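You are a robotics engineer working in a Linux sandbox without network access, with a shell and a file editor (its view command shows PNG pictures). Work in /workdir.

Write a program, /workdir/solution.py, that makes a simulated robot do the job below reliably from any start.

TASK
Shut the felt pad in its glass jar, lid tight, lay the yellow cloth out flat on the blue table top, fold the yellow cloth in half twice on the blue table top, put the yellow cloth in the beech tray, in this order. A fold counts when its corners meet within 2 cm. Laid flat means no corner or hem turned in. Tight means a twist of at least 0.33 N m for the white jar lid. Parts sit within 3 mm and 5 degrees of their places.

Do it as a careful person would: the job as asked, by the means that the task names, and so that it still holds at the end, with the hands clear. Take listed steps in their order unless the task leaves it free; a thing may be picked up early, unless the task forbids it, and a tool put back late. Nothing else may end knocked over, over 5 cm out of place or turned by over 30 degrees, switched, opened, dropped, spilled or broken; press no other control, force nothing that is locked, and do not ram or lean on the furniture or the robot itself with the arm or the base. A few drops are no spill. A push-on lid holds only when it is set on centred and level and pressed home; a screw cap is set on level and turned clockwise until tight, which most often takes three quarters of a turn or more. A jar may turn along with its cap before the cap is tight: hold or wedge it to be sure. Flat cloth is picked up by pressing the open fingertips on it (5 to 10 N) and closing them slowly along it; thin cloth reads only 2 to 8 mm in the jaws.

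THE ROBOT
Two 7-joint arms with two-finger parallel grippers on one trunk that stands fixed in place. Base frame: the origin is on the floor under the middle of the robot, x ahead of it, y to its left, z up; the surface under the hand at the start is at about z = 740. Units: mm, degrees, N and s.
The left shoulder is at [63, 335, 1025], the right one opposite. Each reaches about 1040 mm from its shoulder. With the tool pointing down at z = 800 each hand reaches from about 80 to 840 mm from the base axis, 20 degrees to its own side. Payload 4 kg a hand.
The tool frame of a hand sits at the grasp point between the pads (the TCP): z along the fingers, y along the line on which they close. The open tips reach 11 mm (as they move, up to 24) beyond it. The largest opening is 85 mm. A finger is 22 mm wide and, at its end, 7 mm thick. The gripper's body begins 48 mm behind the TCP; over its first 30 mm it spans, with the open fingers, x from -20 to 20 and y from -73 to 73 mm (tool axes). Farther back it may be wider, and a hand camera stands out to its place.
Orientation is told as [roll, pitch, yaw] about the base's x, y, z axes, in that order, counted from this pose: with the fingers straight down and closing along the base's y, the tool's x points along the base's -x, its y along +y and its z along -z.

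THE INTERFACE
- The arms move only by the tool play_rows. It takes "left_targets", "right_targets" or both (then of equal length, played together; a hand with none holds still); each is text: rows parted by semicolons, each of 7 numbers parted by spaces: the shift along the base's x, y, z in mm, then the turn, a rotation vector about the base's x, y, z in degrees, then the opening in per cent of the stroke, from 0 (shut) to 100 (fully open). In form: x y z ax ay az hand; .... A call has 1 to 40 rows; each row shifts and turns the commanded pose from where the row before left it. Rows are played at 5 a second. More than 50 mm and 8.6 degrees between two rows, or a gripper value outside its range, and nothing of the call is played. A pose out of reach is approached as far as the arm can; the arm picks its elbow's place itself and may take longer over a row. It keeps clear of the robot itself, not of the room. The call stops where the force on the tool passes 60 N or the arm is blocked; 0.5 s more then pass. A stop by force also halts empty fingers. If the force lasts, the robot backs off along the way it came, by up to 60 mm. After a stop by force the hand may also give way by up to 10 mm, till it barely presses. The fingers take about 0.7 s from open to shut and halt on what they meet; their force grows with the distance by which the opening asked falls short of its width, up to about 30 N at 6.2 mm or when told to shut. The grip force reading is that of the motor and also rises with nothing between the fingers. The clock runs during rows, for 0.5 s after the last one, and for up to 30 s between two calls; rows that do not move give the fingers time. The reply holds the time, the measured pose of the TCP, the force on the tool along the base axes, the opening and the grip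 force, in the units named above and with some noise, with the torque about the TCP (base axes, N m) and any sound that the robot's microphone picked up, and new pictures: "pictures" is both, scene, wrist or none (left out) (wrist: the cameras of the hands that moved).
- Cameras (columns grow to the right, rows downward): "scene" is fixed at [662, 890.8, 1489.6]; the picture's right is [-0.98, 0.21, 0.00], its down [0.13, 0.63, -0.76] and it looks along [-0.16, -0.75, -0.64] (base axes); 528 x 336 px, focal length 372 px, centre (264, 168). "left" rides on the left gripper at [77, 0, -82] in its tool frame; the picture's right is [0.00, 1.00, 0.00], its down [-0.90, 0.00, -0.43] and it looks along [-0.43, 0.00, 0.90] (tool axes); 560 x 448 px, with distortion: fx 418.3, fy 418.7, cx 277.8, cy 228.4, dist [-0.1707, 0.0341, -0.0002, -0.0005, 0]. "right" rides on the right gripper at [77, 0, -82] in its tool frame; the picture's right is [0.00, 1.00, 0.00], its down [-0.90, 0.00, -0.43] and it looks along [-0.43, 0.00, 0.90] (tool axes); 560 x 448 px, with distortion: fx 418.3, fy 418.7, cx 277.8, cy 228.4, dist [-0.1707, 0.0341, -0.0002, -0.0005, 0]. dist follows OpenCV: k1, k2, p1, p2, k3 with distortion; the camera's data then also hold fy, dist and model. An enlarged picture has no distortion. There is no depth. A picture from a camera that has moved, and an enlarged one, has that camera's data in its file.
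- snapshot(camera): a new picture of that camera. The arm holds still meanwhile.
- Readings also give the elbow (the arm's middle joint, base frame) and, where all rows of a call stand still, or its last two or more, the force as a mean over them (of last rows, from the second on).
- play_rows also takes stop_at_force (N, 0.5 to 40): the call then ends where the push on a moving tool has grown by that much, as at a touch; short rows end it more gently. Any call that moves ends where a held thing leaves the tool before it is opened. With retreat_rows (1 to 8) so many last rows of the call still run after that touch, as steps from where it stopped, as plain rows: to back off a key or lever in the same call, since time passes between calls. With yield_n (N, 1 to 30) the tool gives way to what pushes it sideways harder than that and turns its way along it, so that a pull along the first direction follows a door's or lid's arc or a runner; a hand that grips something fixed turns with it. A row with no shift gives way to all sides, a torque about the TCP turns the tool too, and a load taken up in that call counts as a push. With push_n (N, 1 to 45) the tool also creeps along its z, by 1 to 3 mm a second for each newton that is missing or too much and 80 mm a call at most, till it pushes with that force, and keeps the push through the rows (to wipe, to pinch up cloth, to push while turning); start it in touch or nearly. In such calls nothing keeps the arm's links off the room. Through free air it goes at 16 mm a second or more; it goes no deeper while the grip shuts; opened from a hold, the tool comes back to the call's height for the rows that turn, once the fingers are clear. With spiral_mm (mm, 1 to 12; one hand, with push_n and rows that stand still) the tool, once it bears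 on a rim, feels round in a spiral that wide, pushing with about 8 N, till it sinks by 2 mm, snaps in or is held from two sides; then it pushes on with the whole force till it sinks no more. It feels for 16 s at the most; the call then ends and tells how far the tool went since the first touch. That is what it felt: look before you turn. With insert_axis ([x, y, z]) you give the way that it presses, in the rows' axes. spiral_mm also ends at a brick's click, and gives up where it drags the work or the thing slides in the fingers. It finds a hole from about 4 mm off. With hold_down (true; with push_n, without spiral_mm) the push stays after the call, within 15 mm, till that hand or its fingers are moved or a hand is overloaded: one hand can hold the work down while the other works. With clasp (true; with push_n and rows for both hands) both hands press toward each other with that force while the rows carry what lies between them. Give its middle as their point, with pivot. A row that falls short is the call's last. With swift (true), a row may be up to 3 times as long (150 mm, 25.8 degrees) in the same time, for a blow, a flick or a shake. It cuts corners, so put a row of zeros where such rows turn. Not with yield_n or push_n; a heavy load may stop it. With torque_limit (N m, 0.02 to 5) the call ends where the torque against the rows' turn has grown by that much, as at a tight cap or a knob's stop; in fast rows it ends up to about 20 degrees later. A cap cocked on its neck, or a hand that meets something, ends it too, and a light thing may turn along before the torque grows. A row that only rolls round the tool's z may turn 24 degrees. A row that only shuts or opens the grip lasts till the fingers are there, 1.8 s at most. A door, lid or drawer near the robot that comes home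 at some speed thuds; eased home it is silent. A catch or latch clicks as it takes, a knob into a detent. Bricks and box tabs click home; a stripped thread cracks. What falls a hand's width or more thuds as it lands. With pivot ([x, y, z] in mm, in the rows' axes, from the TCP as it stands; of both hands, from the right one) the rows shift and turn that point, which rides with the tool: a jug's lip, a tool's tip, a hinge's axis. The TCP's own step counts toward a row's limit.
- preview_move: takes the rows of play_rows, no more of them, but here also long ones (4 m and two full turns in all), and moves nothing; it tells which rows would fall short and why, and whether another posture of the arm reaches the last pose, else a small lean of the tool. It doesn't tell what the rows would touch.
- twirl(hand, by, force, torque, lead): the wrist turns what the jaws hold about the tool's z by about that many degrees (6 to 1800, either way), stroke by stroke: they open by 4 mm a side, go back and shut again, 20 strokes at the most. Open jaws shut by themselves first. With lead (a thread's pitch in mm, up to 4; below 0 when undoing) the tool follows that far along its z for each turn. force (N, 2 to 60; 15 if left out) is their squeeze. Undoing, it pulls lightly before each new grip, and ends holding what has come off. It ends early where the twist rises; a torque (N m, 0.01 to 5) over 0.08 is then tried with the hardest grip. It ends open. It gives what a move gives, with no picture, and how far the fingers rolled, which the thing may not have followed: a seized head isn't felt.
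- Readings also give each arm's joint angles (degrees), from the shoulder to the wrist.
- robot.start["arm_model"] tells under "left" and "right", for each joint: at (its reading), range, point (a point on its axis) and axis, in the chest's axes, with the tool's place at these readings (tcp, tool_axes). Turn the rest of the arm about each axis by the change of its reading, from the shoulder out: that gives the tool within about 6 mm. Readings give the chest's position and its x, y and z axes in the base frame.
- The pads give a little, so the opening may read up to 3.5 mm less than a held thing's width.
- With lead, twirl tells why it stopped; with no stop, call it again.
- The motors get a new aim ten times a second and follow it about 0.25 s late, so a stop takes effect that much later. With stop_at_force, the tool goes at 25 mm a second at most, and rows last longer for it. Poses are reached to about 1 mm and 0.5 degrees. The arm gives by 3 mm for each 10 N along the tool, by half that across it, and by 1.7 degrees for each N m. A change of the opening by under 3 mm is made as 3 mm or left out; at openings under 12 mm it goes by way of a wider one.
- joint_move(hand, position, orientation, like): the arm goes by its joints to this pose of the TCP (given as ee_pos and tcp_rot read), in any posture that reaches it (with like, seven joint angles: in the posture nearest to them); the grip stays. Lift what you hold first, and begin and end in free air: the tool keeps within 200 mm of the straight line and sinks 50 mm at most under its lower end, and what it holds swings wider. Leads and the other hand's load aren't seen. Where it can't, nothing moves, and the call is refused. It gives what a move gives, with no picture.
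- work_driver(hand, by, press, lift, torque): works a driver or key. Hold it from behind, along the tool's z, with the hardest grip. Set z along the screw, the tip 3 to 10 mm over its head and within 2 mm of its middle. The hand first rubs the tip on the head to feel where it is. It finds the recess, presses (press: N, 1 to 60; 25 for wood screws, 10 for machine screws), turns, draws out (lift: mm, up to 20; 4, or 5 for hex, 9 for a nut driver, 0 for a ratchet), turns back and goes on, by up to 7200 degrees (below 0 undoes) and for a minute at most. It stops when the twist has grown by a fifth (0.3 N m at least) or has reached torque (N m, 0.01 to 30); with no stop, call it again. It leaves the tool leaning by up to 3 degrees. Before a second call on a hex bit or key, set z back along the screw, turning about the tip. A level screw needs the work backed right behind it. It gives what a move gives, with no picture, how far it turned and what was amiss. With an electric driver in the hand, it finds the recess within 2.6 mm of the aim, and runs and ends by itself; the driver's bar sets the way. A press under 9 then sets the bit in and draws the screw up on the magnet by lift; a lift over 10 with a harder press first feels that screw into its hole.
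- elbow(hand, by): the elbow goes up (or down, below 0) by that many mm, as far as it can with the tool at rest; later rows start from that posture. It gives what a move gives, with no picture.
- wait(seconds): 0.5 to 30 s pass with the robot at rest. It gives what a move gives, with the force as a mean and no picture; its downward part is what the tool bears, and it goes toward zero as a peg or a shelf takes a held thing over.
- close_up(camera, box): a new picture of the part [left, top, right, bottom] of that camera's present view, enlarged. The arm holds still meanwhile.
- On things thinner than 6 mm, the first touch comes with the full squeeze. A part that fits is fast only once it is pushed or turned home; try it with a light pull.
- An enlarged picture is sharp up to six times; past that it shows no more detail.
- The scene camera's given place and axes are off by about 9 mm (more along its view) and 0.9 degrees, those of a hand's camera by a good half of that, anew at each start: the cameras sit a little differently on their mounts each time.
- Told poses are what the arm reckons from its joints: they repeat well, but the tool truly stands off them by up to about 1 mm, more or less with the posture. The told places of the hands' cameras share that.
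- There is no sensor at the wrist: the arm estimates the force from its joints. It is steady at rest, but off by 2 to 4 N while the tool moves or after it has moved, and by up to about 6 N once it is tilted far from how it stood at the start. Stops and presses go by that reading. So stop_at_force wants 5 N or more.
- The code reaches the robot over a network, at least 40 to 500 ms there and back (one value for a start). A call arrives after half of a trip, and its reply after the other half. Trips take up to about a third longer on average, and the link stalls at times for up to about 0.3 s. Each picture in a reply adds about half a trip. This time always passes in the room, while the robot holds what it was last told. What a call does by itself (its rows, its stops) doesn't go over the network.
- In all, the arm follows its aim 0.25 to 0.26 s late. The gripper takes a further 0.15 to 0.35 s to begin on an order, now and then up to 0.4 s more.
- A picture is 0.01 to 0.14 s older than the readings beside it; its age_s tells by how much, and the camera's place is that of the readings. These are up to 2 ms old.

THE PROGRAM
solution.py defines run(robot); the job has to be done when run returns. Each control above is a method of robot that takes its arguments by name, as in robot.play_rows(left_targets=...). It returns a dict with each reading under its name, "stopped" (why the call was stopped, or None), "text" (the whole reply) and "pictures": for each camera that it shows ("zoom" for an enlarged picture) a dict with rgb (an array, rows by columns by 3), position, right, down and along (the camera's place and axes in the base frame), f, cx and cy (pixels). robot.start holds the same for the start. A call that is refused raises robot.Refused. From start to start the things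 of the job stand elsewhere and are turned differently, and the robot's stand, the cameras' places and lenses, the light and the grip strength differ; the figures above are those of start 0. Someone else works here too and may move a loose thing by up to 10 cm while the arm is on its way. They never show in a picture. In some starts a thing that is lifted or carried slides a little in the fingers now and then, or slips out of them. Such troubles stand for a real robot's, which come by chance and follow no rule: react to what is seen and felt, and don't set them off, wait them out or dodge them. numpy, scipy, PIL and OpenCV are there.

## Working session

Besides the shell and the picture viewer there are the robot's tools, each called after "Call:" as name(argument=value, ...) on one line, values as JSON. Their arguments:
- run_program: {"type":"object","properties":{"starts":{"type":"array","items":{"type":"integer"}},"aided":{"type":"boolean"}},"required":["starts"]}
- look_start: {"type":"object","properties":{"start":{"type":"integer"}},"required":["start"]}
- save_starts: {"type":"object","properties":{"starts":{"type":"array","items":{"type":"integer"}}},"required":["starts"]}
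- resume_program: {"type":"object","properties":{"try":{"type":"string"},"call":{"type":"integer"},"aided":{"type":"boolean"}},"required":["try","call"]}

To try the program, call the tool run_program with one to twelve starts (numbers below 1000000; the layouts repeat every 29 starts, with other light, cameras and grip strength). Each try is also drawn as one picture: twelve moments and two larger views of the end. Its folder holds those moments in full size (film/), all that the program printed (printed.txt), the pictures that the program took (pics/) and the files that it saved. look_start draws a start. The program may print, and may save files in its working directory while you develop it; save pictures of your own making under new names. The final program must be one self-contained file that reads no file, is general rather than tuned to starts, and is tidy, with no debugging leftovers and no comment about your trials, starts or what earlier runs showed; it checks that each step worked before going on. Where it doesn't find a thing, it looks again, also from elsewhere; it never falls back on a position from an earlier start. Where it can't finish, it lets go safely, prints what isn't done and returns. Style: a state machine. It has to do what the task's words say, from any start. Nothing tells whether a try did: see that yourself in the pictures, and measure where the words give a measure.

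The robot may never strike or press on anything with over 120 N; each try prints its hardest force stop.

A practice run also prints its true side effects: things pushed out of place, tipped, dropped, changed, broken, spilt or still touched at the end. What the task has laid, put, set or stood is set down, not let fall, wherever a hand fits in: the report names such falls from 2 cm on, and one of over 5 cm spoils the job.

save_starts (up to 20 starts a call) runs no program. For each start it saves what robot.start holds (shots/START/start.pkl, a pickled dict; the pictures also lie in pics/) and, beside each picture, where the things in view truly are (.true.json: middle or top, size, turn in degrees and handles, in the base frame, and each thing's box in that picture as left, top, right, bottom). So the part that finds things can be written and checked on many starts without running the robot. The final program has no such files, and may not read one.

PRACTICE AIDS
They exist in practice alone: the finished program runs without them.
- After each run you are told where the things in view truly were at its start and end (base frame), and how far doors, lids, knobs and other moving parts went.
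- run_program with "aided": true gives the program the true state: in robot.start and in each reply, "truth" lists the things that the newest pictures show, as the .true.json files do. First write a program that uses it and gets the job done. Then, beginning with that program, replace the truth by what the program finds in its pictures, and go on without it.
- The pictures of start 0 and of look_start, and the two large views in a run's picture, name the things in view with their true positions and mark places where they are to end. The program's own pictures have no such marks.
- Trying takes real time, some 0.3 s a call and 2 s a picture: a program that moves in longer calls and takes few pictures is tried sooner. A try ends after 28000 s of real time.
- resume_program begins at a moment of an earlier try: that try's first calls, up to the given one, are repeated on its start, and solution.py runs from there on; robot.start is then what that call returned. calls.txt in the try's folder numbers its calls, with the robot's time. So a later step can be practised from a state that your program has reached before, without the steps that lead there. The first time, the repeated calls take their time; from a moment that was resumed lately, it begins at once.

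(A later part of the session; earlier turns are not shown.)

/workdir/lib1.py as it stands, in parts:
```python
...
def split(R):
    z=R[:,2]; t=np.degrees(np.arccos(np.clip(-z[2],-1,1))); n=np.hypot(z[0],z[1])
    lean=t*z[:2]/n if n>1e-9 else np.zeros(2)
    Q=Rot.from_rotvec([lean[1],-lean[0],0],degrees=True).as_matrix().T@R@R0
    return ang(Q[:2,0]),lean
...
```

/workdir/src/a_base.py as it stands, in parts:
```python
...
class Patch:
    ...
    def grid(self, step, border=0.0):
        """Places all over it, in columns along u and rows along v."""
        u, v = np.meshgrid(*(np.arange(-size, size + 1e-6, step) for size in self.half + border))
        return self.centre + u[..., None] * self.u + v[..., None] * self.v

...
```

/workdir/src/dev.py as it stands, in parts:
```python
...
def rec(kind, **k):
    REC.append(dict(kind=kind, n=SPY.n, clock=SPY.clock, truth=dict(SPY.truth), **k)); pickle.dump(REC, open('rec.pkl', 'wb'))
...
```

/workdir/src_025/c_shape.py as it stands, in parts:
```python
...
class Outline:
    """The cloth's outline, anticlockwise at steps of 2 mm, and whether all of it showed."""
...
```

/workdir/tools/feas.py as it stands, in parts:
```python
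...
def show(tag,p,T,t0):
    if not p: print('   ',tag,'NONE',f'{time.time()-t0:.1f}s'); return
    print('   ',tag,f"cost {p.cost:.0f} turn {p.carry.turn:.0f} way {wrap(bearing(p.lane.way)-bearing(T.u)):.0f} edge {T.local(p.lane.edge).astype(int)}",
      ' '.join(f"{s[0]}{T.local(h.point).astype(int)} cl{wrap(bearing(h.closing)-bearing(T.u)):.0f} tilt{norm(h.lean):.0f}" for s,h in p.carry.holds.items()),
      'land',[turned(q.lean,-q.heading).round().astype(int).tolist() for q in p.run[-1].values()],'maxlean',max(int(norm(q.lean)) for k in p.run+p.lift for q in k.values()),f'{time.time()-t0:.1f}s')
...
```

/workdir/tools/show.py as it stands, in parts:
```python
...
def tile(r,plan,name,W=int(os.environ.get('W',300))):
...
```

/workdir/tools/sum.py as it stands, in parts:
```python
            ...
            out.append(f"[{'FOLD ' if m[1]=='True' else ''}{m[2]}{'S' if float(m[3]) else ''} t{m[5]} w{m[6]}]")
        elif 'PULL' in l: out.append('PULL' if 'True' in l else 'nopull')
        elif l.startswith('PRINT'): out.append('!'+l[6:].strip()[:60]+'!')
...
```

Call:
run_program(starts=[0,4,7,8,10,13,15,16,17,20,22,24], aided=true)

```text
start 0: the program ran to its end; ended at 830 s after 316 calls; force stops 1, the hardest at 60 N; side effects: none; picture: runs/027_start0/film.png
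truly, at the start (base frame, mm): glass jar middle [453.0, 191.0, 770.0], turned -68.0 degrees; felt pad middle [549.0, 279.0, 752.0], turned -8.0 degrees; white jar lid middle [563.0, 424.0, 747.0], turned -176.0 degrees; yellow cloth middle [593.0, 35.0, 763.0], its own corners [[574.0, 23.0, 741.0], [547.0, -93.0, 741.0], [671.0, 83.0, 741.0], [580.0, 193.0, 741.0]], 27% lying open; cloth tray top [573.0, -310.0, 746.0], turned -62.0 degrees; beech tray middle [573.0, -310.0, 757.0], turned -62.0 degrees
truly, at the end (base frame, mm): glass jar middle [397.0, 472.0, 770.0], turned -120.0 degrees; white jar lid middle [397.0, 472.0, 796.0], turned -169.0 degrees; yellow cloth middle [641.0, 96.0, 742.0], its own corners [[772.0, -89.0, 741.0], [491.0, -99.0, 741.0], [462.0, 271.0, 744.0], [772.0, 280.0, 741.0]], 84% lying open; blue table top top [600.0, 10.0, 740.0], turned 90.0 degrees; cloth tray top [573.0, -310.0, 746.0], turned -62.0 degrees; beech tray middle [573.0, -310.0, 757.0], turned -62.0 degrees
flatten: stopped in row 15 (left hand): the force on the tool passed its limit at 60 N (the readings are from after the stop); the commanded pose is now the measured one

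start 4: the program ran to its end; ended at 830 s after 334 calls; force stops 0; side effects: none; picture: runs/027_start4/film.png
truly, at the start (base frame, mm): glass jar middle [828.0, -214.0, 770.0], turned 134.0 degrees; felt pad middle [524.0, -245.0, 752.0], turned -52.0 degrees; white jar lid middle [583.0, -157.0, 747.0], turned 114.0 degrees; yellow cloth middle [534.0, -504.0, 762.0], its own corners [[517.0, -490.0, 741.0], [434.0, -565.0, 741.0], [632.0, -595.0, 741.0], [637.0, -448.0, 741.0]], 25% lying open; cloth tray top [343.0, -748.0, 746.0], turned -141.0 degrees; beech tray middle [343.0, -748.0, 757.0], turned -141.0 degrees
truly, at the end (base frame, mm): yellow cloth middle [650.0, -344.0, 742.0], its own corners [[401.0, -332.0, 741.0], [609.0, -118.0, 741.0], [877.0, -380.0, 742.0], [666.0, -594.0, 744.0]], 87% lying open; blue table top top [502.0, -488.0, 740.0], turned 45.0 degrees; cloth tray top [343.0, -748.0, 746.0], turned -141.0 degrees; short maple divider middle [783.0, 196.0, 769.0], turned -135.0 degrees; short maple divider middle [804.0, 217.0, 769.0], turned -135.0 degrees

start 7: the program ran to its end; ended at 840 s after 325 calls; force stops 0; side effects: none; picture: runs/027_start7/film.png
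truly, at the start (base frame, mm): glass jar middle [381.0, 299.0, 770.0], turned 128.0 degrees; felt pad middle [298.0, 364.0, 752.0], turned 154.0 degrees; white jar lid middle [493.0, 299.0, 747.0], turned -155.0 degrees; yellow cloth middle [469.0, 27.0, 766.0], its own corners [[457.0, 13.0, 741.0], [423.0, -101.0, 741.0], [555.0, -61.0, 741.0], [531.0, 160.0, 741.0]], 27% lying open; blue table top top [500.0, -40.0, 740.0], turned 90.0 degrees; cloth tray top [421.0, -255.0, 746.0], turned -93.0 degrees; beech tray middle [421.0, -255.0, 757.0], turned -93.0 degrees
truly, at the end (base frame, mm): glass jar middle [299.0, 421.0, 770.0], turned 154.0 degrees; white jar lid middle [299.0, 421.0, 796.0], turned -39.0 degrees; yellow cloth middle [479.0, 121.0, 741.0], its own corners [[303.0, -69.0, 741.0], [655.0, -64.0, 741.0], [657.0, 306.0, 741.0], [304.0, 306.0, 748.0]], 100% lying open; blue table top top [500.0, -40.0, 740.0], turned 90.0 degrees; cloth tray top [421.0, -255.0, 746.0], turned -93.0 degrees; beech tray middle [421.0, -255.0, 757.0], turned -93.0 degrees; short maple divider middle [215.0, 642.0, 769.0], turned -90.0 degrees; short maple divider middle [215.0, 672.0, 769.0], turned -90.0 degrees; short maple divider middle [215.0, 702.0, 769.0], turned -90.0 degrees; red wedge middle [369.0, 735.0, 752.0], turned -90.0 degrees; short maple divider middle [215.0, 732.0, 769.0], turned -90.0 degrees; slotted holder middle [215.0, 732.0, 750.0], turned -90.0 degrees

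start 8: the program ran to its end; ended at 850 s after 344 calls; force stops 0; side effects: none; picture: runs/027_start8/film.png
truly, at the start (base frame, mm): glass jar middle [503.0, 168.0, 770.0], turned 101.0 degrees; felt pad middle [654.0, 223.0, 752.0], turned 84.0 degrees; white jar lid middle [718.0, 323.0, 747.0], turned -39.0 degrees; yellow cloth middle [637.0, -18.0, 764.0], its own corners [[617.0, -7.0, 741.0], [516.0, -67.0, 741.0], [696.0, -61.0, 747.0], [750.0, 44.0, 741.0]], 23% lying open; blue table top top [650.0, -40.0, 740.0], turned 90.0 degrees; cloth tray top [702.0, -265.0, 746.0], turned -65.0 degrees
truly, at the end (base frame, mm): glass jar middle [450.0, 427.0, 770.0], turned 23.0 degrees; white jar lid middle [450.0, 427.0, 796.0], turned -47.0 degrees; yellow cloth middle [616.0, 125.0, 742.0], its own corners [[446.0, -58.0, 741.0], [433.0, 293.0, 741.0], [792.0, 306.0, 741.0], [809.0, -27.0, 744.0]], 96% lying open; blue table top top [650.0, -40.0, 740.0], turned 90.0 degrees; cloth tray top [702.0, -267.0, 746.0], turned -66.0 degrees; beech tray middle [702.0, -267.0, 757.0], turned -66.0 degrees

start 10: the program ran to its end; ended at 832 s after 329 calls; force stops 0; side effects: none; picture: runs/027_start10/film.png
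truly, at the start (base frame, mm): glass jar middle [376.0, 822.0, 770.0], turned 17.0 degrees; felt pad middle [342.0, 448.0, 752.0], turned -150.0 degrees; white jar lid middle [282.0, 733.0, 747.0], turned -102.0 degrees; yellow cloth middle [511.0, 524.0, 763.0], its own corners [[494.0, 505.0, 741.0], [559.0, 387.0, 741.0], [627.0, 573.0, 741.0], [461.0, 667.0, 741.0]], 26% lying open; blue table top top [559.0, 502.0, 740.0], turned 135.0 degrees; cloth tray top [730.0, 332.0, 746.0], turned -76.0 degrees; short maple divider middle [-125.0, 783.0, 769.0], turned -45.0 degrees
truly, at the end (base frame, mm): glass jar middle [105.0, 697.0, 770.0], turned -70.0 degrees; white jar lid middle [105.0, 697.0, 796.0], turned -130.0 degrees; yellow cloth middle [440.0, 569.0, 742.0], its own corners [[183.0, 562.0, 741.0], [438.0, 315.0, 741.0], [695.0, 569.0, 741.0], [447.0, 820.0, 741.0]], 94% lying open; blue table top top [559.0, 502.0, 740.0], turned 135.0 degrees; cloth tray top [730.0, 332.0, 746.0], turned -76.0 degrees; beech tray middle [730.0, 332.0, 757.0], turned -76.0 degrees

start 13: the program ran to its end; ended at 820 s after 354 calls; force stops 0; side effects: none; picture: runs/027_start13/film.png
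truly, at the start (base frame, mm): glass jar middle [635.0, 163.0, 770.0], turned 128.0 degrees; felt pad middle [466.0, 315.0, 752.0], turned 66.0 degrees; white jar lid middle [666.0, 364.0, 747.0], turned -101.0 degrees; yellow cloth middle [668.0, -53.0, 764.0], its own corners [[652.0, -51.0, 741.0], [589.0, -158.0, 741.0], [769.0, -97.0, 741.0], [744.0, 54.0, 741.0]], 22% lying open; cloth tray top [691.0, -307.0, 746.0], turned -100.0 degrees; short maple divider middle [365.0, 592.0, 769.0], turned -90.0 degrees
truly, at the end (base frame, mm): glass jar middle [445.0, 382.0, 770.0], turned 54.0 degrees; white jar lid middle [445.0, 382.0, 796.0], turned -105.0 degrees; yellow cloth middle [616.0, 89.0, 742.0], its own corners [[796.0, 272.0, 741.0], [443.0, 276.0, 742.0], [438.0, -99.0, 741.0], [779.0, -87.0, 752.0]], 98% lying open; blue table top top [650.0, -90.0, 740.0], turned 90.0 degrees; cloth tray top [691.0, -307.0, 746.0], turned -100.0 degrees; beech tray middle [691.0, -307.0, 757.0], turned -100.0 degrees; short maple divider middle [365.0, 592.0, 769.0], turned -90.0 degrees; short maple divider middle [365.0, 622.0, 769.0], turned -90.0 degrees; red wedge middle [519.0, 685.0, 752.0], turned -90.0 degrees

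start 15: the program ran to its end; ended at 849 s after 349 calls; force stops 0; side effects: none; picture: runs/027_start15/film.png
truly, at the start (base frame, mm): glass jar middle [159.0, 629.0, 770.0], turned 78.0 degrees; felt pad middle [351.0, 616.0, 752.0], turned -75.0 degrees; white jar lid middle [333.0, 722.0, 747.0], turned -162.0 degrees; yellow cloth middle [565.0, 472.0, 767.0], its own corners [[554.0, 461.0, 741.0], [570.0, 348.0, 741.0], [662.0, 471.0, 741.0], [575.0, 584.0, 743.0]], 19% lying open; cloth tray top [827.0, 309.0, 746.0], turned -56.0 degrees; short maple divider middle [-90.0, 747.0, 769.0], turned -45.0 degrees; red wedge middle [-47.0, 922.0, 752.0], turned -45.0 degrees; short maple divider middle [-111.0, 769.0, 769.0], turned -45.0 degrees; short maple divider middle [-132.0, 790.0, 769.0], turned -45.0 degrees; short maple divider middle [-153.0, 811.0, 769.0], turned -45.0 degrees
truly, at the end (base frame, mm): glass jar middle [129.0, 657.0, 770.0], turned -12.0 degrees; white jar lid middle [129.0, 657.0, 796.0], turned -146.0 degrees; yellow cloth middle [426.0, 588.0, 742.0], its own corners [[437.0, 821.0, 741.0], [199.0, 571.0, 741.0], [446.0, 341.0, 741.0], [674.0, 600.0, 741.0]], 88% lying open; blue table top top [594.0, 467.0, 740.0], turned 135.0 degrees; cloth tray top [827.0, 309.0, 746.0], turned -56.0 degrees; short maple divider middle [-90.0, 747.0, 769.0], turned -45.0 degrees; short maple divider middle [-111.0, 769.0, 769.0], turned -45.0 degrees; short maple divider middle [-132.0, 790.0, 769.0], turned -45.0 degrees

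start 16: the program ran to its end; ended at 815 s after 308 calls; force stops 0; side effects: none; picture: runs/027_start16/film.png
truly, at the start (base frame, mm): glass jar middle [309.0, 563.0, 770.0], turned 163.0 degrees; felt pad middle [183.0, 637.0, 752.0], turned 20.0 degrees; white jar lid middle [256.0, 692.0, 747.0], turned -5.0 degrees; yellow cloth middle [614.0, 486.0, 763.0], its own corners [[593.0, 488.0, 741.0], [616.0, 358.0, 741.0], [712.0, 531.0, 741.0], [643.0, 615.0, 768.0]], 23% lying open; blue table top top [594.0, 467.0, 740.0], turned 135.0 degrees; cloth tray top [759.0, 275.0, 746.0], turned -55.0 degrees
truly, at the end (base frame, mm): glass jar middle [129.0, 657.0, 770.0], turned 90.0 degrees; white jar lid middle [129.0, 657.0, 796.0], turned -6.0 degrees; yellow cloth middle [522.0, 463.0, 746.0], its own corners [[721.0, 581.0, 750.0], [507.0, 656.0, 741.0], [329.0, 337.0, 713.0], [381.0, 469.0, 744.0]], 53% lying open; blue table top top [594.0, 467.0, 740.0], turned 135.0 degrees; cloth tray top [759.0, 275.0, 746.0], turned -55.0 degrees; beech tray middle [759.0, 275.0, 757.0], turned -55.0 degrees
flatten: the fingers caught no cloth

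start 17: the program ran to its end; ended at 816 s after 360 calls; force stops 0; side effects: buff cloth is still touched; picture: runs/027_start17/film.png
truly, at the start (base frame, mm): glass jar middle [546.0, 285.0, 770.0], turned 61.0 degrees; felt pad middle [584.0, 205.0, 752.0], turned -140.0 degrees; white jar lid middle [523.0, 412.0, 747.0], turned 25.0 degrees; yellow cloth middle [585.0, 68.0, 762.0], its own corners [[578.0, 81.0, 741.0], [504.0, 5.0, 741.0], [662.0, 23.0, 741.0], [656.0, 194.0, 741.0]], 22% lying open; blue table top top [650.0, 10.0, 740.0], turned 90.0 degrees; cloth tray top [622.0, -207.0, 746.0], turned -78.0 degrees; beech tray middle [622.0, -207.0, 757.0], turned -78.0 degrees
truly, at the end (base frame, mm): glass jar middle [446.0, 474.0, 770.0], turned -16.0 degrees; white jar lid middle [446.0, 474.0, 796.0], turned -7.0 degrees; yellow cloth middle [653.0, 173.0, 742.0], its own corners [[468.0, 345.0, 741.0], [475.0, -9.0, 741.0], [813.0, 3.0, 741.0], [817.0, 336.0, 740.0]], 95% lying open; blue table top top [650.0, 10.0, 740.0], turned 90.0 degrees; cloth tray top [622.0, -207.0, 746.0], turned -78.0 degrees; beech tray middle [622.0, -207.0, 757.0], turned -78.0 degrees

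start 20: the program ran to its end; ended at 821 s after 368 calls; force stops 0; side effects: none; picture: runs/027_start20/film.png
truly, at the start (base frame, mm): glass jar middle [584.0, 212.0, 770.0], turned 70.0 degrees; felt pad middle [395.0, 94.0, 752.0], turned -66.0 degrees; white jar lid middle [436.0, 321.0, 747.0], turned 2.0 degrees; yellow cloth middle [572.0, 6.0, 762.0], its own corners [[545.0, 24.0, 741.0], [480.0, -81.0, 741.0], [653.0, -26.0, 742.0], [663.0, 129.0, 767.0]], 22% lying open; blue table top top [500.0, -40.0, 740.0], turned 90.0 degrees; cloth tray top [566.0, -330.0, 746.0], turned -93.0 degrees; beech tray middle [566.0, -330.0, 757.0], turned -93.0 degrees
truly, at the end (base frame, mm): glass jar middle [686.0, 428.0, 770.0], turned -168.0 degrees; white jar lid middle [686.0, 428.0, 796.0], turned -170.0 degrees; yellow cloth middle [521.0, 126.0, 742.0], its own corners [[310.0, -12.0, 741.0], [385.0, 325.0, 741.0], [642.0, 278.0, 744.0], [636.0, -51.0, 768.0]], 86% lying open; blue table top top [500.0, -40.0, 740.0], turned 90.0 degrees; cloth tray top [566.0, -330.0, 746.0], turned -93.0 degrees; beech tray middle [566.0, -330.0, 757.0], turned -93.0 degrees
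flatten: the fingers caught no cloth

start 22: the program ran to its end; ended at 842 s after 332 calls; force stops 0; side effects: none; picture: runs/027_start22/film.png
truly, at the start (base frame, mm): glass jar middle [807.0, -257.0, 770.0], turned 23.0 degrees; felt pad middle [638.0, -222.0, 752.0], turned 146.0 degrees; white jar lid middle [573.0, -348.0, 747.0], turned -24.0 degrees; yellow cloth middle [555.0, -550.0, 768.0], its own corners [[563.0, -530.0, 741.0], [435.0, -508.0, 741.0], [547.0, -660.0, 775.0], [704.0, -529.0, 763.0]], 21% lying open; blue table top top [573.0, -559.0, 740.0], turned 45.0 degrees; cloth tray top [400.0, -677.0, 746.0], turned -122.0 degrees; beech tray middle [400.0, -677.0, 757.0], turned -122.0 degrees
truly, at the end (base frame, mm): glass jar middle [767.0, -99.0, 770.0], turned -5.0 degrees; white jar lid middle [767.0, -99.0, 796.0], turned 46.0 degrees; yellow cloth middle [665.0, -434.0, 742.0], its own corners [[655.0, -691.0, 741.0], [410.0, -447.0, 749.0], [668.0, -176.0, 741.0], [918.0, -422.0, 745.0]], 97% lying open; blue table top top [573.0, -559.0, 740.0], turned 45.0 degrees; cloth tray top [400.0, -677.0, 746.0], turned -122.0 degrees; beech tray middle [400.0, -677.0, 757.0], turned -122.0 degrees

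start 24: the program ran to its end; ended at 813 s after 336 calls; force stops 0; side effects: none; picture: runs/027_start24/film.png
truly, at the start (base frame, mm): glass jar middle [384.0, 474.0, 770.0], turned -122.0 degrees; felt pad middle [416.0, 554.0, 752.0], turned -98.0 degrees; white jar lid middle [304.0, 693.0, 747.0], turned 102.0 degrees; yellow cloth middle [653.0, 476.0, 762.0], its own corners [[621.0, 467.0, 741.0], [610.0, 339.0, 741.0], [703.0, 477.0, 742.0], [698.0, 608.0, 741.0]], 27% lying open; cloth tray top [775.0, 290.0, 746.0], turned -56.0 degrees
truly, at the end (base frame, mm): glass jar middle [163.0, 624.0, 770.0], turned -174.0 degrees; white jar lid middle [163.0, 624.0, 796.0], turned 107.0 degrees; yellow cloth middle [364.0, 430.0, 748.0], its own corners [[398.0, 460.0, 746.0], [220.0, 555.0, 741.0], [240.0, 452.0, 706.0], [485.0, 260.0, 741.0]], 46% lying open; blue table top top [629.0, 431.0, 740.0], turned 135.0 degrees; cloth tray top [775.0, 290.0, 746.0], turned -56.0 degrees; beech tray middle [775.0, 290.0, 757.0], turned -56.0 degrees
```

```bash
cd /workdir && python - <<'EOF'
import re
s=open('tools/sum.py').read()
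s=s.replace("        elif 'PULL' in l:","        elif 'VARIANT' in l: out.append('{'+l.split()[1]+'}')\n        elif 'STRETCH' in l: out.append('>'+l.split()[-1])\n        elif 'PREVIEW' in l: out[-1:]=[out[-1]+'x'] if out else []\n        elif 'PULL' in l:")
open('tools/sum.py','w').write(s)
EOF
python tools/sum.py 027
```

```text
027 0 <search 17> <pad 72> <lid 100> <tighte 158> <park 230> <flatte 252> 0.26 {TS} [196S t18 w-90] >351 0.47 {BS} [285 t-50 w90] !flatten: stopped in row 15 (left hand): the force on the too! 0.27 {TBS} [293S t-4 w90] >299 0.67 {T} [351S t-4 w-90] >362 0.94 {TS} [352S t0 w90] >360 1.01F {BS} [349 t-0 w-90] 0.90 {TBS} [357S t-0 w90] >361 0.82 {T} [353S t1 w-90] >357 1.01 {TS} [357S t-0 w90] >360 1.00F {BS} [349 t0 w-90] 0.89 {TBS} [350S t-0 w90] >356
027 4 <search 17> <pad 82> <lid 108> <tighte 158> <park 226> <flatte 248> 0.24 {TS} [116S t-49 w-180] >254 0.30 {BS} [253 t-6 w0] 0.48 {TBS} [313S t3 w-180] >353 0.83 {T} [353S t0 w0] >358 0.91 {TS} [350S t-0 w-180] >352 1.01F {BS} [352 t1 w0] 0.81 {TBS} [353S t-1 w-180] >356 0.82 {T} [352S t0 w0] >355 0.92 {TS} [343S t-1 w-180] >350 1.00F {BS} [351 t-0 w0] 0.81 {TBS} [354S t-5 w-180] >359
027 7 <search 16> <pad 73> <lid 127> <tighte 154> <park 296> <flatte 317> 0.26 {T} [195S t23 w90] >270 0.57 {TS} [299S t36 w-90] >309 0.96 {BS} [344 t-6 w90] 0.85 {TBS} [342S t7 w-90] >349 0.92 {T} [349S t-1 w90] >358 0.93 {TS} [347S t1 w-90] >351 1.00F {BS} [352 t-1 w90] 0.85 {TBS} [348S t6 w-90] >356 0.89 {T} [349S t5 w90] >358 0.92 {TS} [348S t-0 w-90] >356
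027 8 <search 17> <pad 68> <lid 105> <tighte 165> <park 250> <flatte 271> 0.21 {TS} [144S t-111 w90] >225 0.46 {BS} [340 t-18 w-90] 0.94 {TBS} [350S t-6 w90] >358xxxx 0.82 {T} [350S t1 w-90] >356 0.96 {TS} [332S t-1 w90] >338 1.01 {BS} [348 t-0 w-90] 0.96 {TBS} [333S t1 w90] >337 0.81 {T} [346S t2 w-90] >355 0.99 {TS} [351S t-1 w90] >356xxxx 0.56 {BS} [303 t1 w-90] 0.75 {TBS} [295 t102 w90]
027 10 <search 14> <pad 88> <lid 118> <tighte 172> <park 241> <flatte 263> 0.26 {TBS} [123S t-12 w0] >168 0.32 {T} [155S t57 w-180] >169 0.73 {TS} [164 t6 w0] 0.71 {BS} [173 t-10 w0] 0.74 {TBS} [342S t-87 w-180] >372xxxx 0.80 {T} [303S t15 w0] >302xxxx 0.84 {TS} [283S t3 w-180] >302 0.97 {BS} [344 t-1 w0] 0.90 {TBS} [315S t5 w-180] >327 0.88 {T} [350S t-1 w0] >351
027 13 <search 16> <pad 66> <lid 94> <tighte 144> <park 212> <flatte 233> 0.21 {BS} [97S t59 w90] >94 0.46 {TBS} [288 t-85 w90] 0.81 {T} [342S t-92 w90] >339 0.95 {TS} [351S t-0 w-90] >358 1.00 {BS} [338 t3 w90] 0.84 {TBS} [350S t2 w-90] >355 0.91 {T} [348S t-2 w90] >352 0.94 {TS} [354S t0 w-90] >362 0.95 {BS} [354 t1 w90] 0.84 {TBS} [354S t5 w-90] >358 0.95 {T} [348S t0 w90] >356 0.90 {TS} [351S t4 w-90] >360
027 15 <search 13> <pad 74> <lid 102> <tighte 149> <park 216> <flatte 233> 0.19 {T} [88S t11 w0] >235 0.45 {TS} [232 t-62 w-180] 0.51 {BS} [272 t-64 w0] 0.91 {TBS} [311S t-2 w-180] >327 0.95 {T} [326S t-5 w0] >339 0.94 {TS} [303S t2 w-180] >307 1.00 {BS} [332 t-2 w0] 0.88 {TBS} [300S t6 w-180] >309 0.90 {T} [327S t-3 w0] >333 0.94 {TS} [311S t2 w-180] >328 1.00 {BS} [324 t-2 w0] 0.86 {TBS} [306S t7 w-180] >332
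027 16 <search 16> <pad 65> <lid 93> <tighte 160> <park 229> <flatte 249> 0.23 {TS} [178S t-33 w-180] >366 0.57 {BS} [280 t44 w0] 0.72 {TBS} [291S t-0 w0] >314 0.79 {T} [279S t-86 w-180] >306 0.80 {TS} [351S t-2 w0] LOST >374 0.24 {BS} [0 t-25 w0] 0.26 {TBS} [135S t-89 w0] !flatten: the fingers caught no cloth! 0.27 {T} [149S t-24 w-180] >308 0.39 {TS} [282S t-2 w-180] LOST >373xxxx 0.41 {BS} [331 t-117 w0]
027 17 <search 16> <pad 65> <lid 94> <tighte 142> <park 207> <flatte 226> 0.21 {BS} [151S t14 w90] >223 0.59 {TBS} [276 t-1 w-180]xxxx 0.59 {T} [297S t-10 w-90] >335 0.91 {TS} [314S t-2 w90] >328 0.93 {BS} [330 t1 w-90] 0.94 {TBS} [320S t-6 w90] >323 0.88 {T} [324S t2 w-90] >333 0.91 {TS} [316S t-0 w90] >327 0.95 {BS} [328 t-2 w-90] 0.98 {TBS} [326S t3 w90] >331xxxx 0.84 {T} [332S t1 w-90] >334 0.92 {TS} [319S t-1 w90] >323
027 20 <search 16> <pad 64> <lid 87> <tighte 139> <park 221> <flatte 242> 0.23 {TS} [127S t65 w90] >173 0.51 {BS} [308 t111 w90] 0.72 {TBS} [330S t3 w-90] >340 0.82 {T} [335S t1 w90] !flatten: the fingers caught no cloth! 0.84 {TS} [333S t2 w90] LOST >373 0.36 {BS} [273 t-70 w90] 0.67 {TBS}xxxxxxxx [275S t8 w90] >289 0.58 {T} [0 t76 w-180] 0.33 {TS} [305S t18 w-90] >374 0.46 {BS} [243 t-39 w90] 0.49 {TBS} [289S t90 w90] >296 0.79 {T} [272 t6 w-90] 0.83 {TS} [322S t89 w90] >337
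027 22 <search 17> <pad 86> <lid 119> <tighte 165> <park 253> <flatte 275> 0.21 {TBS} [167S t-33 w-180] >365 0.55 {T} [300S t43 w0] >308 0.99 {TS} [331S t-4 w-180] >335 0.98 {BS} [325 t1 w0] 0.93 {TBS}x [332S t-0 w-180] >340 0.92 {T} [332S t-3 w0] >339 0.93 {TS} [331S t-0 w-180] >341 0.93 {BS} [331 t0 w0] 0.86 {TBS} [329S t5 w-180] >337 0.93 {T} [336S t-2 w0] >341
027 24 <search 15> <pad 63> <lid 91> <tighte 162> <park 225> <flatte 245> 0.27 {TS} [165S t-5 w-180] >277xxx 0.33 {BS} [0 t-11 w-180] 0.35 {TBS} [325S t-80 w-180] >373 0.51 {T} [271S t-47 w0] >329 0.27 {TS} [0 t-29 w-180] 0.25 {BS} [228S t-63 w0] >271 0.40 {TBS} [333S t-5 w0] >370 0.41 {T} [246S t-33 w-180] >279 0.69 {TS} [266 t16 w0] 0.95 {BS} [321 t2 w-180] 0.86 {TBS} [312S t8 w0] LOST >337
```

```bash
cd /workdir && cat > tools/show2.py <<'EOF'
# before/after tiles for the lays of a variant
exec(open('/workdir/tools/show.py').read().split("if __name__")[0])
tiles=[]
for d in sorted(glob.glob(f'/workdir/runs/{sys.argv[1]}*'),key=lambda d:int(d.split('start')[1])):
    R=pickle.load(open(d+'/rec.pkl','rb'))
    for i,r in enumerate(R[:-1]):
        if r['kind']=='plan' and r['variant']==sys.argv[2] and r['lay'][2] and R[i+1]['kind']=='look' and (Outline(R[i+1]['points']).share<float(sys.argv[3])):
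            tiles+=[tile(R[i-1],r,d.split('start')[1]),tile(R[i+1],None,'after')]
grid(tiles,int(os.environ.get('C',8)))
EOF
W=200 python tools/show2.py 027 TS 1.2; grep -n "60 N" -B8 runs/027_start0/log.txt | cut -c1-260 | head -14
```

```text
125-  VARIANT BS
126-[113] 320.5s 11r retire<rehearse  |l [ 416.3  500.9 1060.9] h25 l[0 0] F[1.3 2.9 2.1] Mz0.0 gap 85.1/0
127-  PLAN fold False span 285->0.0 cost 31 turn -50 way 90 edge [ -90 -187] l[-277 -194] cl-44 tilt0 r[-96  25] cl-24 tilt8
128-[116] 326.4s 20r travel<press  |l [412.2 301.2 831.4] h-44 l[0 0] F[ 1.7  0.7 -0.5] Mz0.1 gap 50.6/0 |r [634.2 120.  832. ] h-24 l[ 7 -3] F[ 0.4 -2.1 -0.9] Mz-0.07 gap 49.9/0
129-[117] 327.7s 2r press<pinch  |l [411.8 301.5 773.5] h-44 l[0 0] F[-0.4  0.2  0.4] Mz-0.01 gap 50.6/0 |r [634.2 121.  774.7] h-24 l[ 7 -3] F[-0.1 -0.4  0.3] Mz0.1 gap 49.9/0
130-[118] 330.3s 9r press<pinch {'push_n': 8.0} |l [412.  301.6 762.2] h-44 l[0 0] F[-0.5  0.2  8.5] Mz0.04 gap 50.9/2 |r [634.8 121.5 763.1] h-24 l[ 7 -3] F[ 1.1 -3.9  8.4] Mz-0.02 gap 50.9/2
131-[119] 337.6s 8r pinch<lay_down {'push_n': 8.0} |l [400.1 287.4 766.1] h-44 l[0 0] F[0.8 1.1 8. ] Mz0.01 gap 5.1/29 |r [627.9 105.2 766.4] h-24 l[ 7 -3] F[-0.3 -0.7  8. ] Mz-0.18 gap 3.2/5
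132-[120] 341.8s 15r follow<lay_down  |l [ 483.4  138.1 1149.3] h-95 l[-1  1] F[ 5.4  1.3 -1.1] Mz0.02 gap 4.8/30 |r [ 486.9 -159.5 1146. ] h-75 l[ 0 -1] F[ 0.9 -0.7  0. ] Mz-0.09 gap 2.9/3
133:      ! stops so far: 1, the hardest at 60 N | stopped in row 15 (left hand): the force on the tool passed its limit at 60 N (the readings are from after the stop); the commanded pose is now the measured one
134:PRINT flatten: stopped in row 15 (left hand): the force on the tool passed its limit at 60 N (the readings are from after the stop); the commanded pose is now the measured one
135-[121] 351.9s 20r let_go<make_safe {'stop_at_force': 7.0} |l [483.4 133.4 931.5] h-95 l[0 0] F[-0.9 -4.9  2.1] Mz0.04 gap 4.5/29
136:      ! stops so far: 1, the hardest at 60 N | stopped in row 12 (left hand): the force on the tool changed by as much as was asked; the commanded pose now lies on the row's line, as far along as the tool got
137-[122] 368.0s 19r let_go<make_safe {'stop_at_force': 7.0} |r [ 486.9 -155.8  774.1] h-74 l[-1  0] F[ 0.  -1.4  1. ] Mz-0.11 gap 1.9/30
138:      ! stops so far: 1, the hardest at 60 N | stopped in row 19 (right hand): the force on the tool changed by as much as was asked; the commanded pose now lies on the row's line, as far along as the tool got
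```

View /workdir/out/m.png

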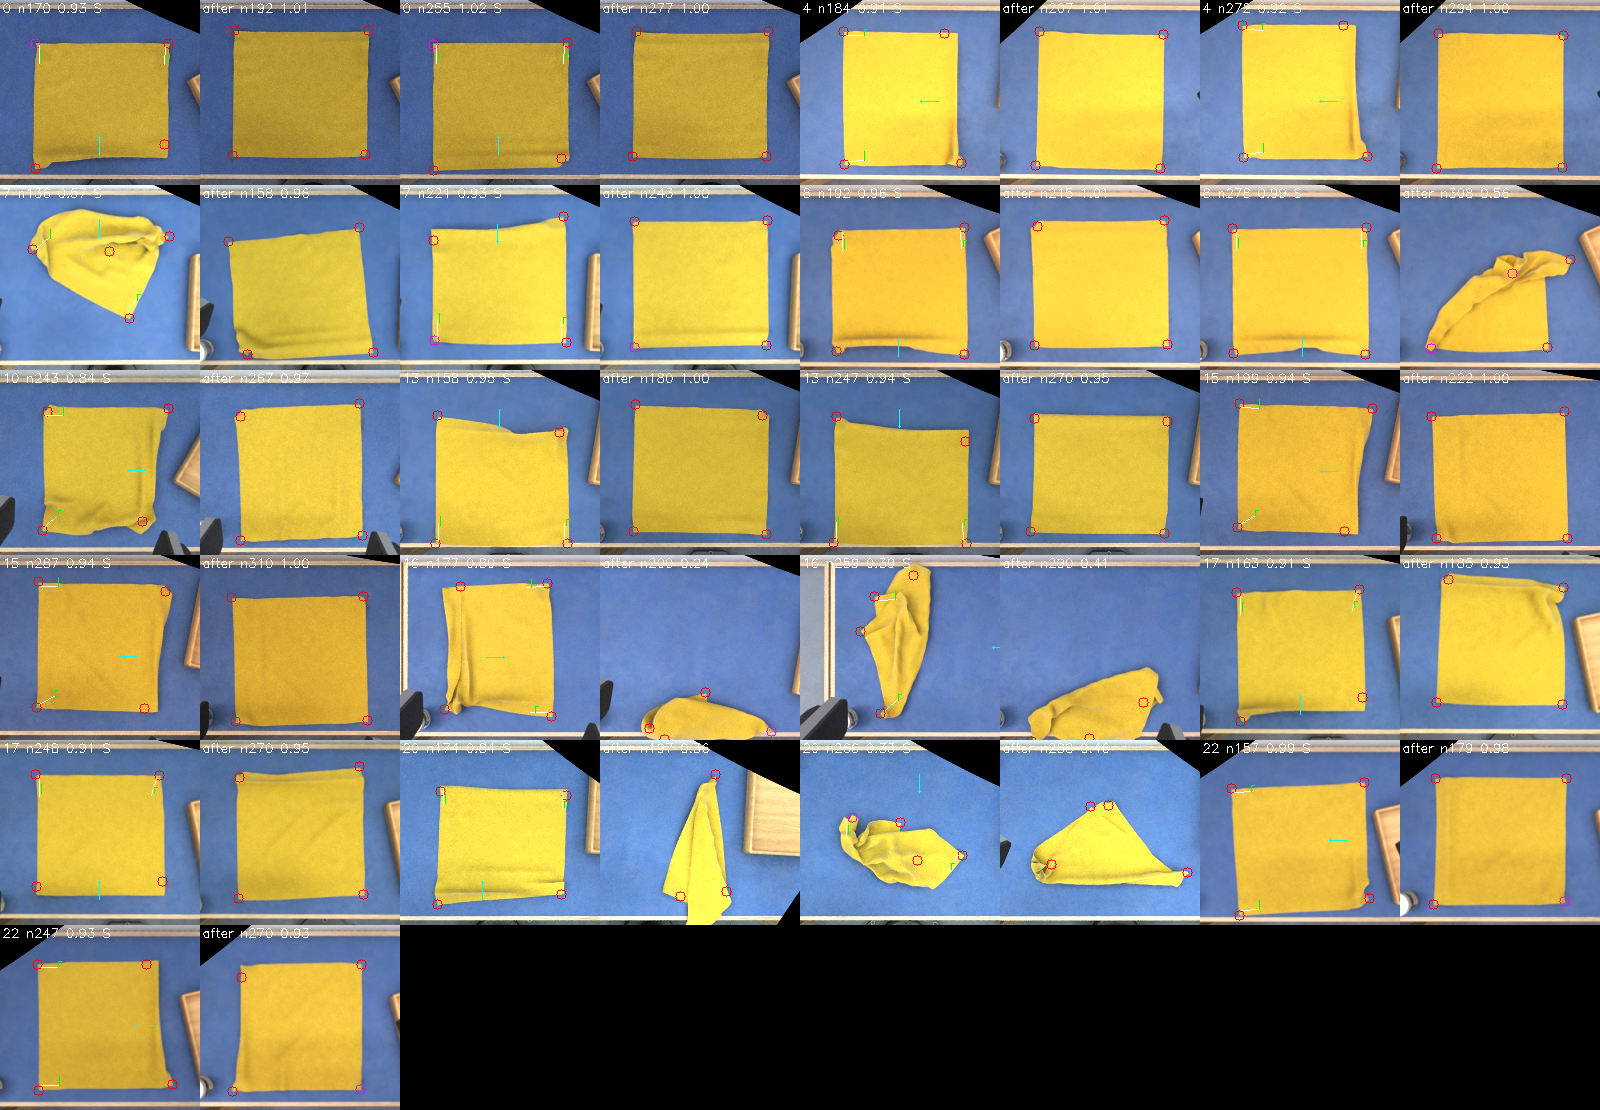

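```bash
cd /workdir && for s in 16 20 24; do grep -n "left the tool\|caught no" -B6 runs/027_start$s/log.txt | grep -v "travel\|retire\|VARIANT\|STATE\|close_up" | cut -c1-245; echo; done; grep -n "^\[2[789][0-9]\]\|^\[30[0-8]\]" runs/027_start8/log.txt | sed -n 8,22p | cut -c1-245
```

```text
193-  PLAN fold False span 351->378.0 cost 109 turn -2 way 0 edge [-279  -27] l[-158  169] cl-179 tilt24 r[-147 -181] cl179 tilt32
195-[183] 497.7s 2r press<pinch  |l [617.2 689.4 776.4] h46 l[17 17] F[-1.5 -0.2 -0.4] Mz-0.01 gap 50.0/0 |r [373.8 430.3 777. ] h45 l[23 22] F[-2.2  2.  -1.7] Mz-0.3 gap 50.4/0
196-[184] 500.2s 9r press<pinch {'push_n': 8.0} |l [619.  689.8 764.2] h46 l[17 17] F[-0.2 -2.   7.4] Mz0.28 gap 50.8/2 |r [374.6 431.4 763.3] h44 l[23 23] F[-4.8 -1.3  8.1] Mz-0.53 gap 51.1/2
197-[185] 507.4s 8r pinch<lay_down {'push_n': 8.0} |l [606.3 700.4 767.7] h46 l[17 17] F[ 0.4 -2.   7.2] Mz0.03 gap 5.9/4 |r [363.5 443.9 766.1] h44 l[23 23] F[-1.7  2.2  7.9] Mz-0.54 gap 4.3/4
198-[186] 509.0s 11r follow<lay_down  |l [603.4 691.  849.1] h46 l[14 15] F[-0.6  0.1 -0.9] Mz0.01 gap 0.0/24 |r [365.3 428.6 844.5] h44 l[ 8 25] F[-2.5  3.4 -1.4] Mz-0.23 gap 2.3/31
199:      ! stopped in row 3 (left hand): the held thing left the tool; the commanded pose is now the measured one
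--
239-[227] 603.4s 2r press<pinch  |l [455.6 558.2 773.1] h42 l[0 0] F[-0.2 -0.8 -0.2] Mz0.04 gap 50.4/0 |r [575.8 434.2 774.8] h74 l[13 46] F[-1.9  4.6  0. ] Mz-0.4 gap 50.4/0
240-[228] 605.9s 9r press<pinch {'push_n': 8.0} |l [456.3 557.8 762.8] h42 l[0 0] F[-0.2 -1.1  7.8] Mz0.25 gap 51.1/2 |r [576.9 435.5 765.2] h74 l[13 47] F[-2.8  3.3  6.8] Mz-0.38 gap 50.8/1
241-[229] 613.1s 8r pinch<lay_down {'push_n': 8.0} |l [469.2 543.9 766.5] h42 l[0 0] F[-0.6 -2.1  8. ] Mz0.0 gap 0.0/25 |r [561.5 438.  767. ] h74 l[14 47] F[-0.2  1.1  7.9] Mz-0.26 gap 5.2/6
242-[230] 614.7s 4r release<pinch {'push_n': 4.0} |l [468.6 544.2 766.8] h42 l[0 0] F[ 0.1 -0.8  3.2] Mz-0.03 gap 0.0/24 |r [560.9 437.5 767.2] h74 l[14 47] F[0.2 2.8 4.9] Mz-0.24 gap 5.2/6
243-[231] 617.1s 8r release<pinch {'push_n': 4.0} |l [450.4 563.4 763.8] h42 l[0 0] F[-0.1 -2.3  3.1] Mz0.05 gap 50.0/2 |r [581.  434.3 764.5] h74 l[13 47] F[-3.7  5.6  4.1] Mz-0.37 gap 50.8/1
244-[232] 618.5s 3r release<pinch  |l [449.9 563.6 852.4] h42 l[0 0] F[-2.  -0.9 -0.9] Mz0.09 gap 49.7/0 |r [582.9 431.8 847. ] h74 l[13 46] F[-2.3  4.1 -2.6] Mz-0.32 gap 50.4/0
245:PRINT flatten: the fingers caught no cloth
--
278-  PLAN fold False span 282->378.0 cost 161 turn -2 way -180 edge [-8  0] l[-335  134] cl3 tilt0 r[-325 -147] cl41 tilt48
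280-[265] 701.0s 2r press<pinch  |l [440.  813.5 773.4] h48 l[0 0] F[ 0.4 -0.1 -1.1] Mz0.01 gap 50.4/0 |r [241.2 588.5 774.8] h86 l[ 3 48] F[-1.8  2.7 -1.8] Mz-0.28 gap 50.4/0
281-[266] 703.5s 9r press<pinch {'push_n': 8.0} |l [442.2 812.2 764.8] h48 l[0 0] F[-1.1 -3.5  7.3] Mz0.09 gap 51.7/2 |r [243.1 591.  761.9] h86 l[ 4 49] F[-2.   3.4  6.7] Mz-0.23 gap 50.8/1
282-[267] 710.7s 8r pinch<lay_down {'push_n': 8.0} |l [453.6 803.8 770. ] h48 l[0 0] F[-2.4  2.9  8.8] Mz0.22 gap 7.2/5 |r [261.9 588.7 764.2] h86 l[ 4 49] F[-1.1  4.6  7.8] Mz-0.24 gap 5.2/6
283-[268] 712.6s 14r follow<lay_down  |l [473.8 760.8 883.8] h48 l[ 0 -1] F[-2.3 -0.4  0.2] Mz0.14 gap 0.0/20 |r [277.6 543.2 879.7] h86 l[ 3 47] F[-1.4  4.4 -2.4] Mz-0.33 gap 3.2/31
284:      ! stopped in row 5 (left hand): the held thing left the tool; the commanded pose is now the measured one

179-[164] 401.8s 2r press<pinch  |l [584.9 197.8 773.7] h-91 l[0 0] F[ 1.1  0.4 -0.8] Mz-0.17 gap 50.0/0 |r [ 577.  -137.2  773.2] h-92 l[0 0] F[0.8 1.  0.7] Mz0.1 gap 50.0/0
180-[165] 404.2s 9r press<pinch {'push_n': 8.0} |l [584.6 197.6 762.7] h-91 l[0 0] F[-0.6  1.3  7.3] Mz0.04 gap 50.4/1 |r [ 578.4 -137.3  762.6] h-92 l[0 0] F[-0.2  1.2  9. ] Mz0.15 gap 50.8/2
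181-[166] 411.2s 8r pinch<lay_down {'push_n': 8.0} |l [567.6 197.2 766. ] h-91 l[0 0] F[ 0.  -0.5  8.2] Mz-0.08 gap 0.0/26 |r [ 561.1 -135.2  766.7] h-92 l[0 0] F[1.9 1.3 7.8] Mz0.06 gap 3.6/6
182-[167] 412.6s 4r release<pinch {'push_n': 4.0} |l [567.  197.7 766.6] h-91 l[0 0] F[ 1.5 -1.6  2.8] Mz-0.07 gap 0.0/27 |r [ 559.9 -135.6  766.6] h-92 l[0 0] F[0.5 1.7 3.7] Mz0.1 gap 3.2/4
183-[168] 414.9s 8r release<pinch {'push_n': 4.0} |l [592.  197.5 763.1] h-91 l[0 0] F[1.2 0.  4.5] Mz0.08 gap 50.0/1 |r [ 584.4 -137.1  763. ] h-92 l[0 0] F[-0.3  1.   4.3] Mz0.14 gap 50.8/1
184-[169] 416.2s 3r release<pinch  |l [591.4 197.5 851.2] h-91 l[0 0] F[-0.2 -0.4 -1. ] Mz0.17 gap 49.7/0 |r [ 583.9 -137.2  850.8] h-92 l[0 0] F[ 0.6  1.5 -0.9] Mz0.1 gap 50.4/0
185:PRINT flatten: the fingers caught no cloth
--
194-  PLAN fold False span 333->378.0 cost 0 turn 2 way 90 edge [-126 -188] l[-235   81] cl-91 tilt0 r[97 71] cl-90 tilt0
196-[180] 433.8s 2r press<pinch  |l [599.4 195.6 773.4] h-91 l[0 0] F[ 0.4 -0.7 -0.1] Mz0.03 gap 50.0/0 |r [ 589.6 -136.6  772.9] h-90 l[0 0] F[ 1.3  3.4 -0.5] Mz0.21 gap 50.0/0
197-[181] 436.2s 9r press<pinch {'push_n': 8.0} |l [599.9 195.2 762.6] h-91 l[0 0] F[-0.7 -0.4  8.3] Mz0.08 gap 50.8/2 |r [ 589.8 -136.7  762.7] h-90 l[0 0] F[-0.4  1.4  7.9] Mz0.25 gap 50.8/1
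198-[182] 443.2s 8r pinch<lay_down {'push_n': 8.0} |l [583.5 195.4 766.2] h-91 l[1 0] F[2.8 0.2 8.2] Mz-0.14 gap 4.0/4 |r [ 573.2 -135.   766.5] h-90 l[0 0] F[1.5 2.1 7.9] Mz0.13 gap 5.6/6
199-[183] 444.7s 12r follow<lay_down  |l [564.7 196.  857.5] h-91 l[-1  0] F[ 3.   0.  -0.8] Mz-0.01 gap 0.0/27 |r [ 555.5 -139.5  857.5] h-91 l[0 0] F[ 0.9  0.3 -0.4] Mz0.1 gap 2.3/33
200:      ! stopped in row 4 (left hand): the held thing left the tool; the commanded pose is now the measured one

335-[323] 777.0s 2r press<pinch  |l [639.5 570.1 773.1] h37 l[0 0] F[ 0.8 -1.3 -2.6] Mz-0.1 gap 50.4/0 |r [395.6 386.9 775.5] h45 l[11 11] F[-0.6 -1.2 -1.8] Mz-0.07 gap 50.4/0
336-[324] 780.3s 9r press<pinch {'push_n': 8.0} |l [640.9 570.9 761.6] h37 l[0 0] F[-1.7 -1.6 11.8] Mz-0.07 gap 52.4/5 |r [395.9 389.7 764. ] h45 l[11 12] F[-2.5 -2.   6.1] Mz-0.05 gap 48.8/2
337-[325] 787.3s 8r pinch<lay_down {'push_n': 8.0} |l [629.4 585.2 765.5] h37 l[1 0] F[-0.1 -0.6  7.5] Mz0.1 gap 1.3/30 |r [383.2 402.1 767.2] h45 l[12 12] F[ 0.2 -0.3  8.2] Mz-0.14 gap 3.2/7
338-[326] 791.0s 11r follow<lay_down  |l [ 607.4  530.  1144.1] h45 l[ 8 -9] F[-0.7 -0.4 -1. ] Mz-0.04 gap 0.7/30 |r [ 395.6  299.5 1143.4] h53 l[ 4 26] F[ 0.4  0.7 -2.7] Mz-0.18 gap 3.2/7
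339-[327] 793.0s 3r follow<stretch  |l [ 608.5  523.1 1152.1] h45 l[9 8] F[-1.7 -0.5 -2.3] Mz0.03 gap 0.7/30 |r [ 391.6  305.9 1156.3] h53 l[15 19] F[ 1.4 -0.5 -3.1] Mz-0.03 gap 2.9/8
340-[328] 794.4s 9r stretch<lay_down {'stop_at_force': 5.0} |l [ 618.3  532.6 1152.5] h45 l[9 9] F[ 0.8 -0.9 -0.9] Mz-0.04 gap 0.0/24 |r [ 381.5  295.1 1156.2] h53 l[15 19] F[ 0.7 -0.3 -1.8] Mz-0.12 gap 2.9/7
341:      ! stopped in row 4 (left hand): the held thing left the tool; the commanded pose is now the measured one

302:[278] Nones close_up _look<flatten {'camera': 'left', 'box': [88, 16, 453, 369]}
304:[280] 698.0s 11r retire<rehearse  |l [ 413.4  504.8 1060.5] h26 l[0 0] F[ 0.8 -0.4 -0.4] Mz0.15 gap 85.3/0
306:[283] 703.5s 21r travel<press  |l [752.7 319.7 830.7] h-89 l[0 0] F[-0.1  0.3 -0.1] Mz-0.04 gap 50.4/0 |r [759.2 -29.4 833.1] h-90 l[-1 24] F[-1.8  3.8  1. ] Mz-0.11 gap 50.0/0
307:[284] 704.7s 2r press<pinch  |l [750.6 320.  773.1] h-89 l[0 0] F[1.4 0.5 0.4] Mz0.08 gap 50.4/0 |r [758.6 -29.  777.1] h-90 l[ 0 24] F[ 1.1  4.4 -0.1] Mz-0.06 gap 50.0/0
308:[285] 707.2s 9r press<pinch {'push_n': 8.0} |l [751.5 320.  763.3] h-89 l[0 0] F[-1.4  0.2  8.3] Mz0.12 gap 50.8/1 |r [758.6 -29.3 765.4] h-90 l[ 0 24] F[-1.8  2.8  7.6] Mz-0.03 gap 50.8/1
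309:[286] 714.4s 8r pinch<lay_down {'push_n': 8.0} |l [735.  318.6 766.7] h-89 l[1 0] F[ 3.4 -0.2  7.5] Mz0.07 gap 3.1/6 |r [742.4 -30.2 768.5] h-89 l[ 0 24] F[-0.1  4.7  8.6] Mz-0.16 gap 3.1/4
310:[287] 717.5s 12r follow<lay_down  |l [ 535.8  214.8 1116.9] h-89 l[-1  0] F[ 1.1 -0.4 -1.3] Mz-0.11 gap 2.7/5 |r [ 540.5 -125.7 1118.4] h-91 l[0 0] F[-2.  0.  1.] Mz-0.07 gap 2.7/3
311:[288] 718.5s 1r follow<stretch  |l [ 539.1  215.7 1124. ] h-89 l[0 0] F[ 1.   0.4 -1.8] Mz-0.12 gap 2.7/5 |r [ 543.2 -125.3 1123.8] h-90 l[0 0] F[-0.5  0.6 -0.5] Mz-0.1 gap 2.7/4
312:[289] 720.1s 4r stretch<lay_down {'stop_at_force': 5.0} |l [ 538.8  220.1 1123. ] h-90 l[0 0] F[-0.9 -2.4 -0.7] Mz-0.21 gap 2.7/5 |r [ 542.7 -128.5 1124.2] h-90 l[0 0] F[-2.3  1.9  0.6] Mz0.01 gap 2.7/4
315:[290] 721.9s 5r follow<lay_down  |l [ 388.1  309.1 1124.8] h-89 l[0 0] F[ 1.5 -0.8 -1.4] Mz-0.16 gap 2.7/6 |r [ 392.7  -36.5 1123.3] h-90 l[0 0] F[ 0.9  1.1 -0.6] Mz0.03 gap 2.7/4
316:[291] 723.5s wait lay_down<spread_out {'seconds': 0.8}
317:[292] 727.9s 18r follow<lay_down  |l [707.1 313.9 818.6] h-90 l[0 0] F[-0.2  0.3  0.6] Mz-0.16 gap 2.7/5 |r [712.6 -36.7 821.2] h-90 l[ 0 12] F[1.7 3.2 0.1] Mz0.06 gap 2.7/4
318:[293] 729.9s 5r follow<lay_down  |l [711.4 312.2 769. ] h-89 l[0 0] F[ 1.3 -0.2 -0.2] Mz-0.09 gap 2.7/6 |r [714.5 -31.8 769. ] h-91 l[0 0] F[-1.   0.1  1.4] Mz0.01 gap 3.1/4
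319:[294] 731.4s 4r release<lay_down {'push_n': 4.0} |l [711.8 312.3 766.9] h-89 l[0 0] F[ 0.  -0.7  4.1] Mz-0.09 gap 2.7/6 |r [714.6 -31.3 767.3] h-91 l[1 0] F[-0.5  0.2  3. ] Mz0.12 gap 2.7/3
320:[295] 733.1s 8r release<lay_down {'push_n': 4.0} |l [732.6 311.7 765. ] h-89 l[0 0] F[-2.7 -0.9  3.4] Mz-0.27 gap 41.6/0 |r [733.1 -33.5 764.7] h-90 l[0 0] F[-1.4  0.3  2.4] Mz0.03 gap 42.0/0
```

```bash
cd /workdir && sed -i 's/^grid(tiles,/grid(tiles[:int(os.environ.get("N",99))],/' tools/show2.py && N=32 W=200 python tools/show2.py 027 TBS 1.2; grep -h PREVIEW runs/027_*/log.txt | cut -c1-200 | awk 'NR%4==1'
```

```text
[204] PREVIEW travel<look right : row 1 (row 1: joint 4 at its end (1 is at the shoulder); short by 20.0 mm and 0.0 degrees)
[233] PREVIEW travel<look right : row 1 (row 1: joint 4 at its end (1 is at the shoulder); short by 19.0 mm and 0.0 degrees)
[280] PREVIEW travel<look left : row 1 (row 1: the arm would meet the other arm; short by 39.0 mm and 0.0 degrees) | right : row 1 (row 1: the arm would meet the other arm; short by 110.0 mm and 0.0 d
[132] PREVIEW travel<look right : row 1 (row 1: joint 4 at its end (1 is at the shoulder); short by 28.0 mm and 0.0 degrees)
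[310] PREVIEW travel<look right : row 1 (row 1: joint 4 at its end (1 is at the shoulder); short by 44.0 mm and 0.0 degrees)
[220] PREVIEW rehearse<pick right : row 2 (row 2: the arm would meet the other arm; short by 35.0 mm and 2.0 degrees)
[224] PREVIEW rehearse<pick right : row 6 (row 6: the arm would meet the other arm; short by 36.0 mm and 10.0 degrees)
[204] PREVIEW rehearse<pick left : row 9, 10 (row 9: the arm would meet the other arm; short by 21.0 mm and 1.0 degrees)
[161] PREVIEW travel<look right : row 1 (row 1: joint 4 at its end (1 is at the shoulder); short by 58.0 mm and 0.0 degrees)
[298] PREVIEW travel<look right : row 1 (row 1: joint 4 at its end (1 is at the shoulder); short by 58.0 mm and 0.0 degrees)
```

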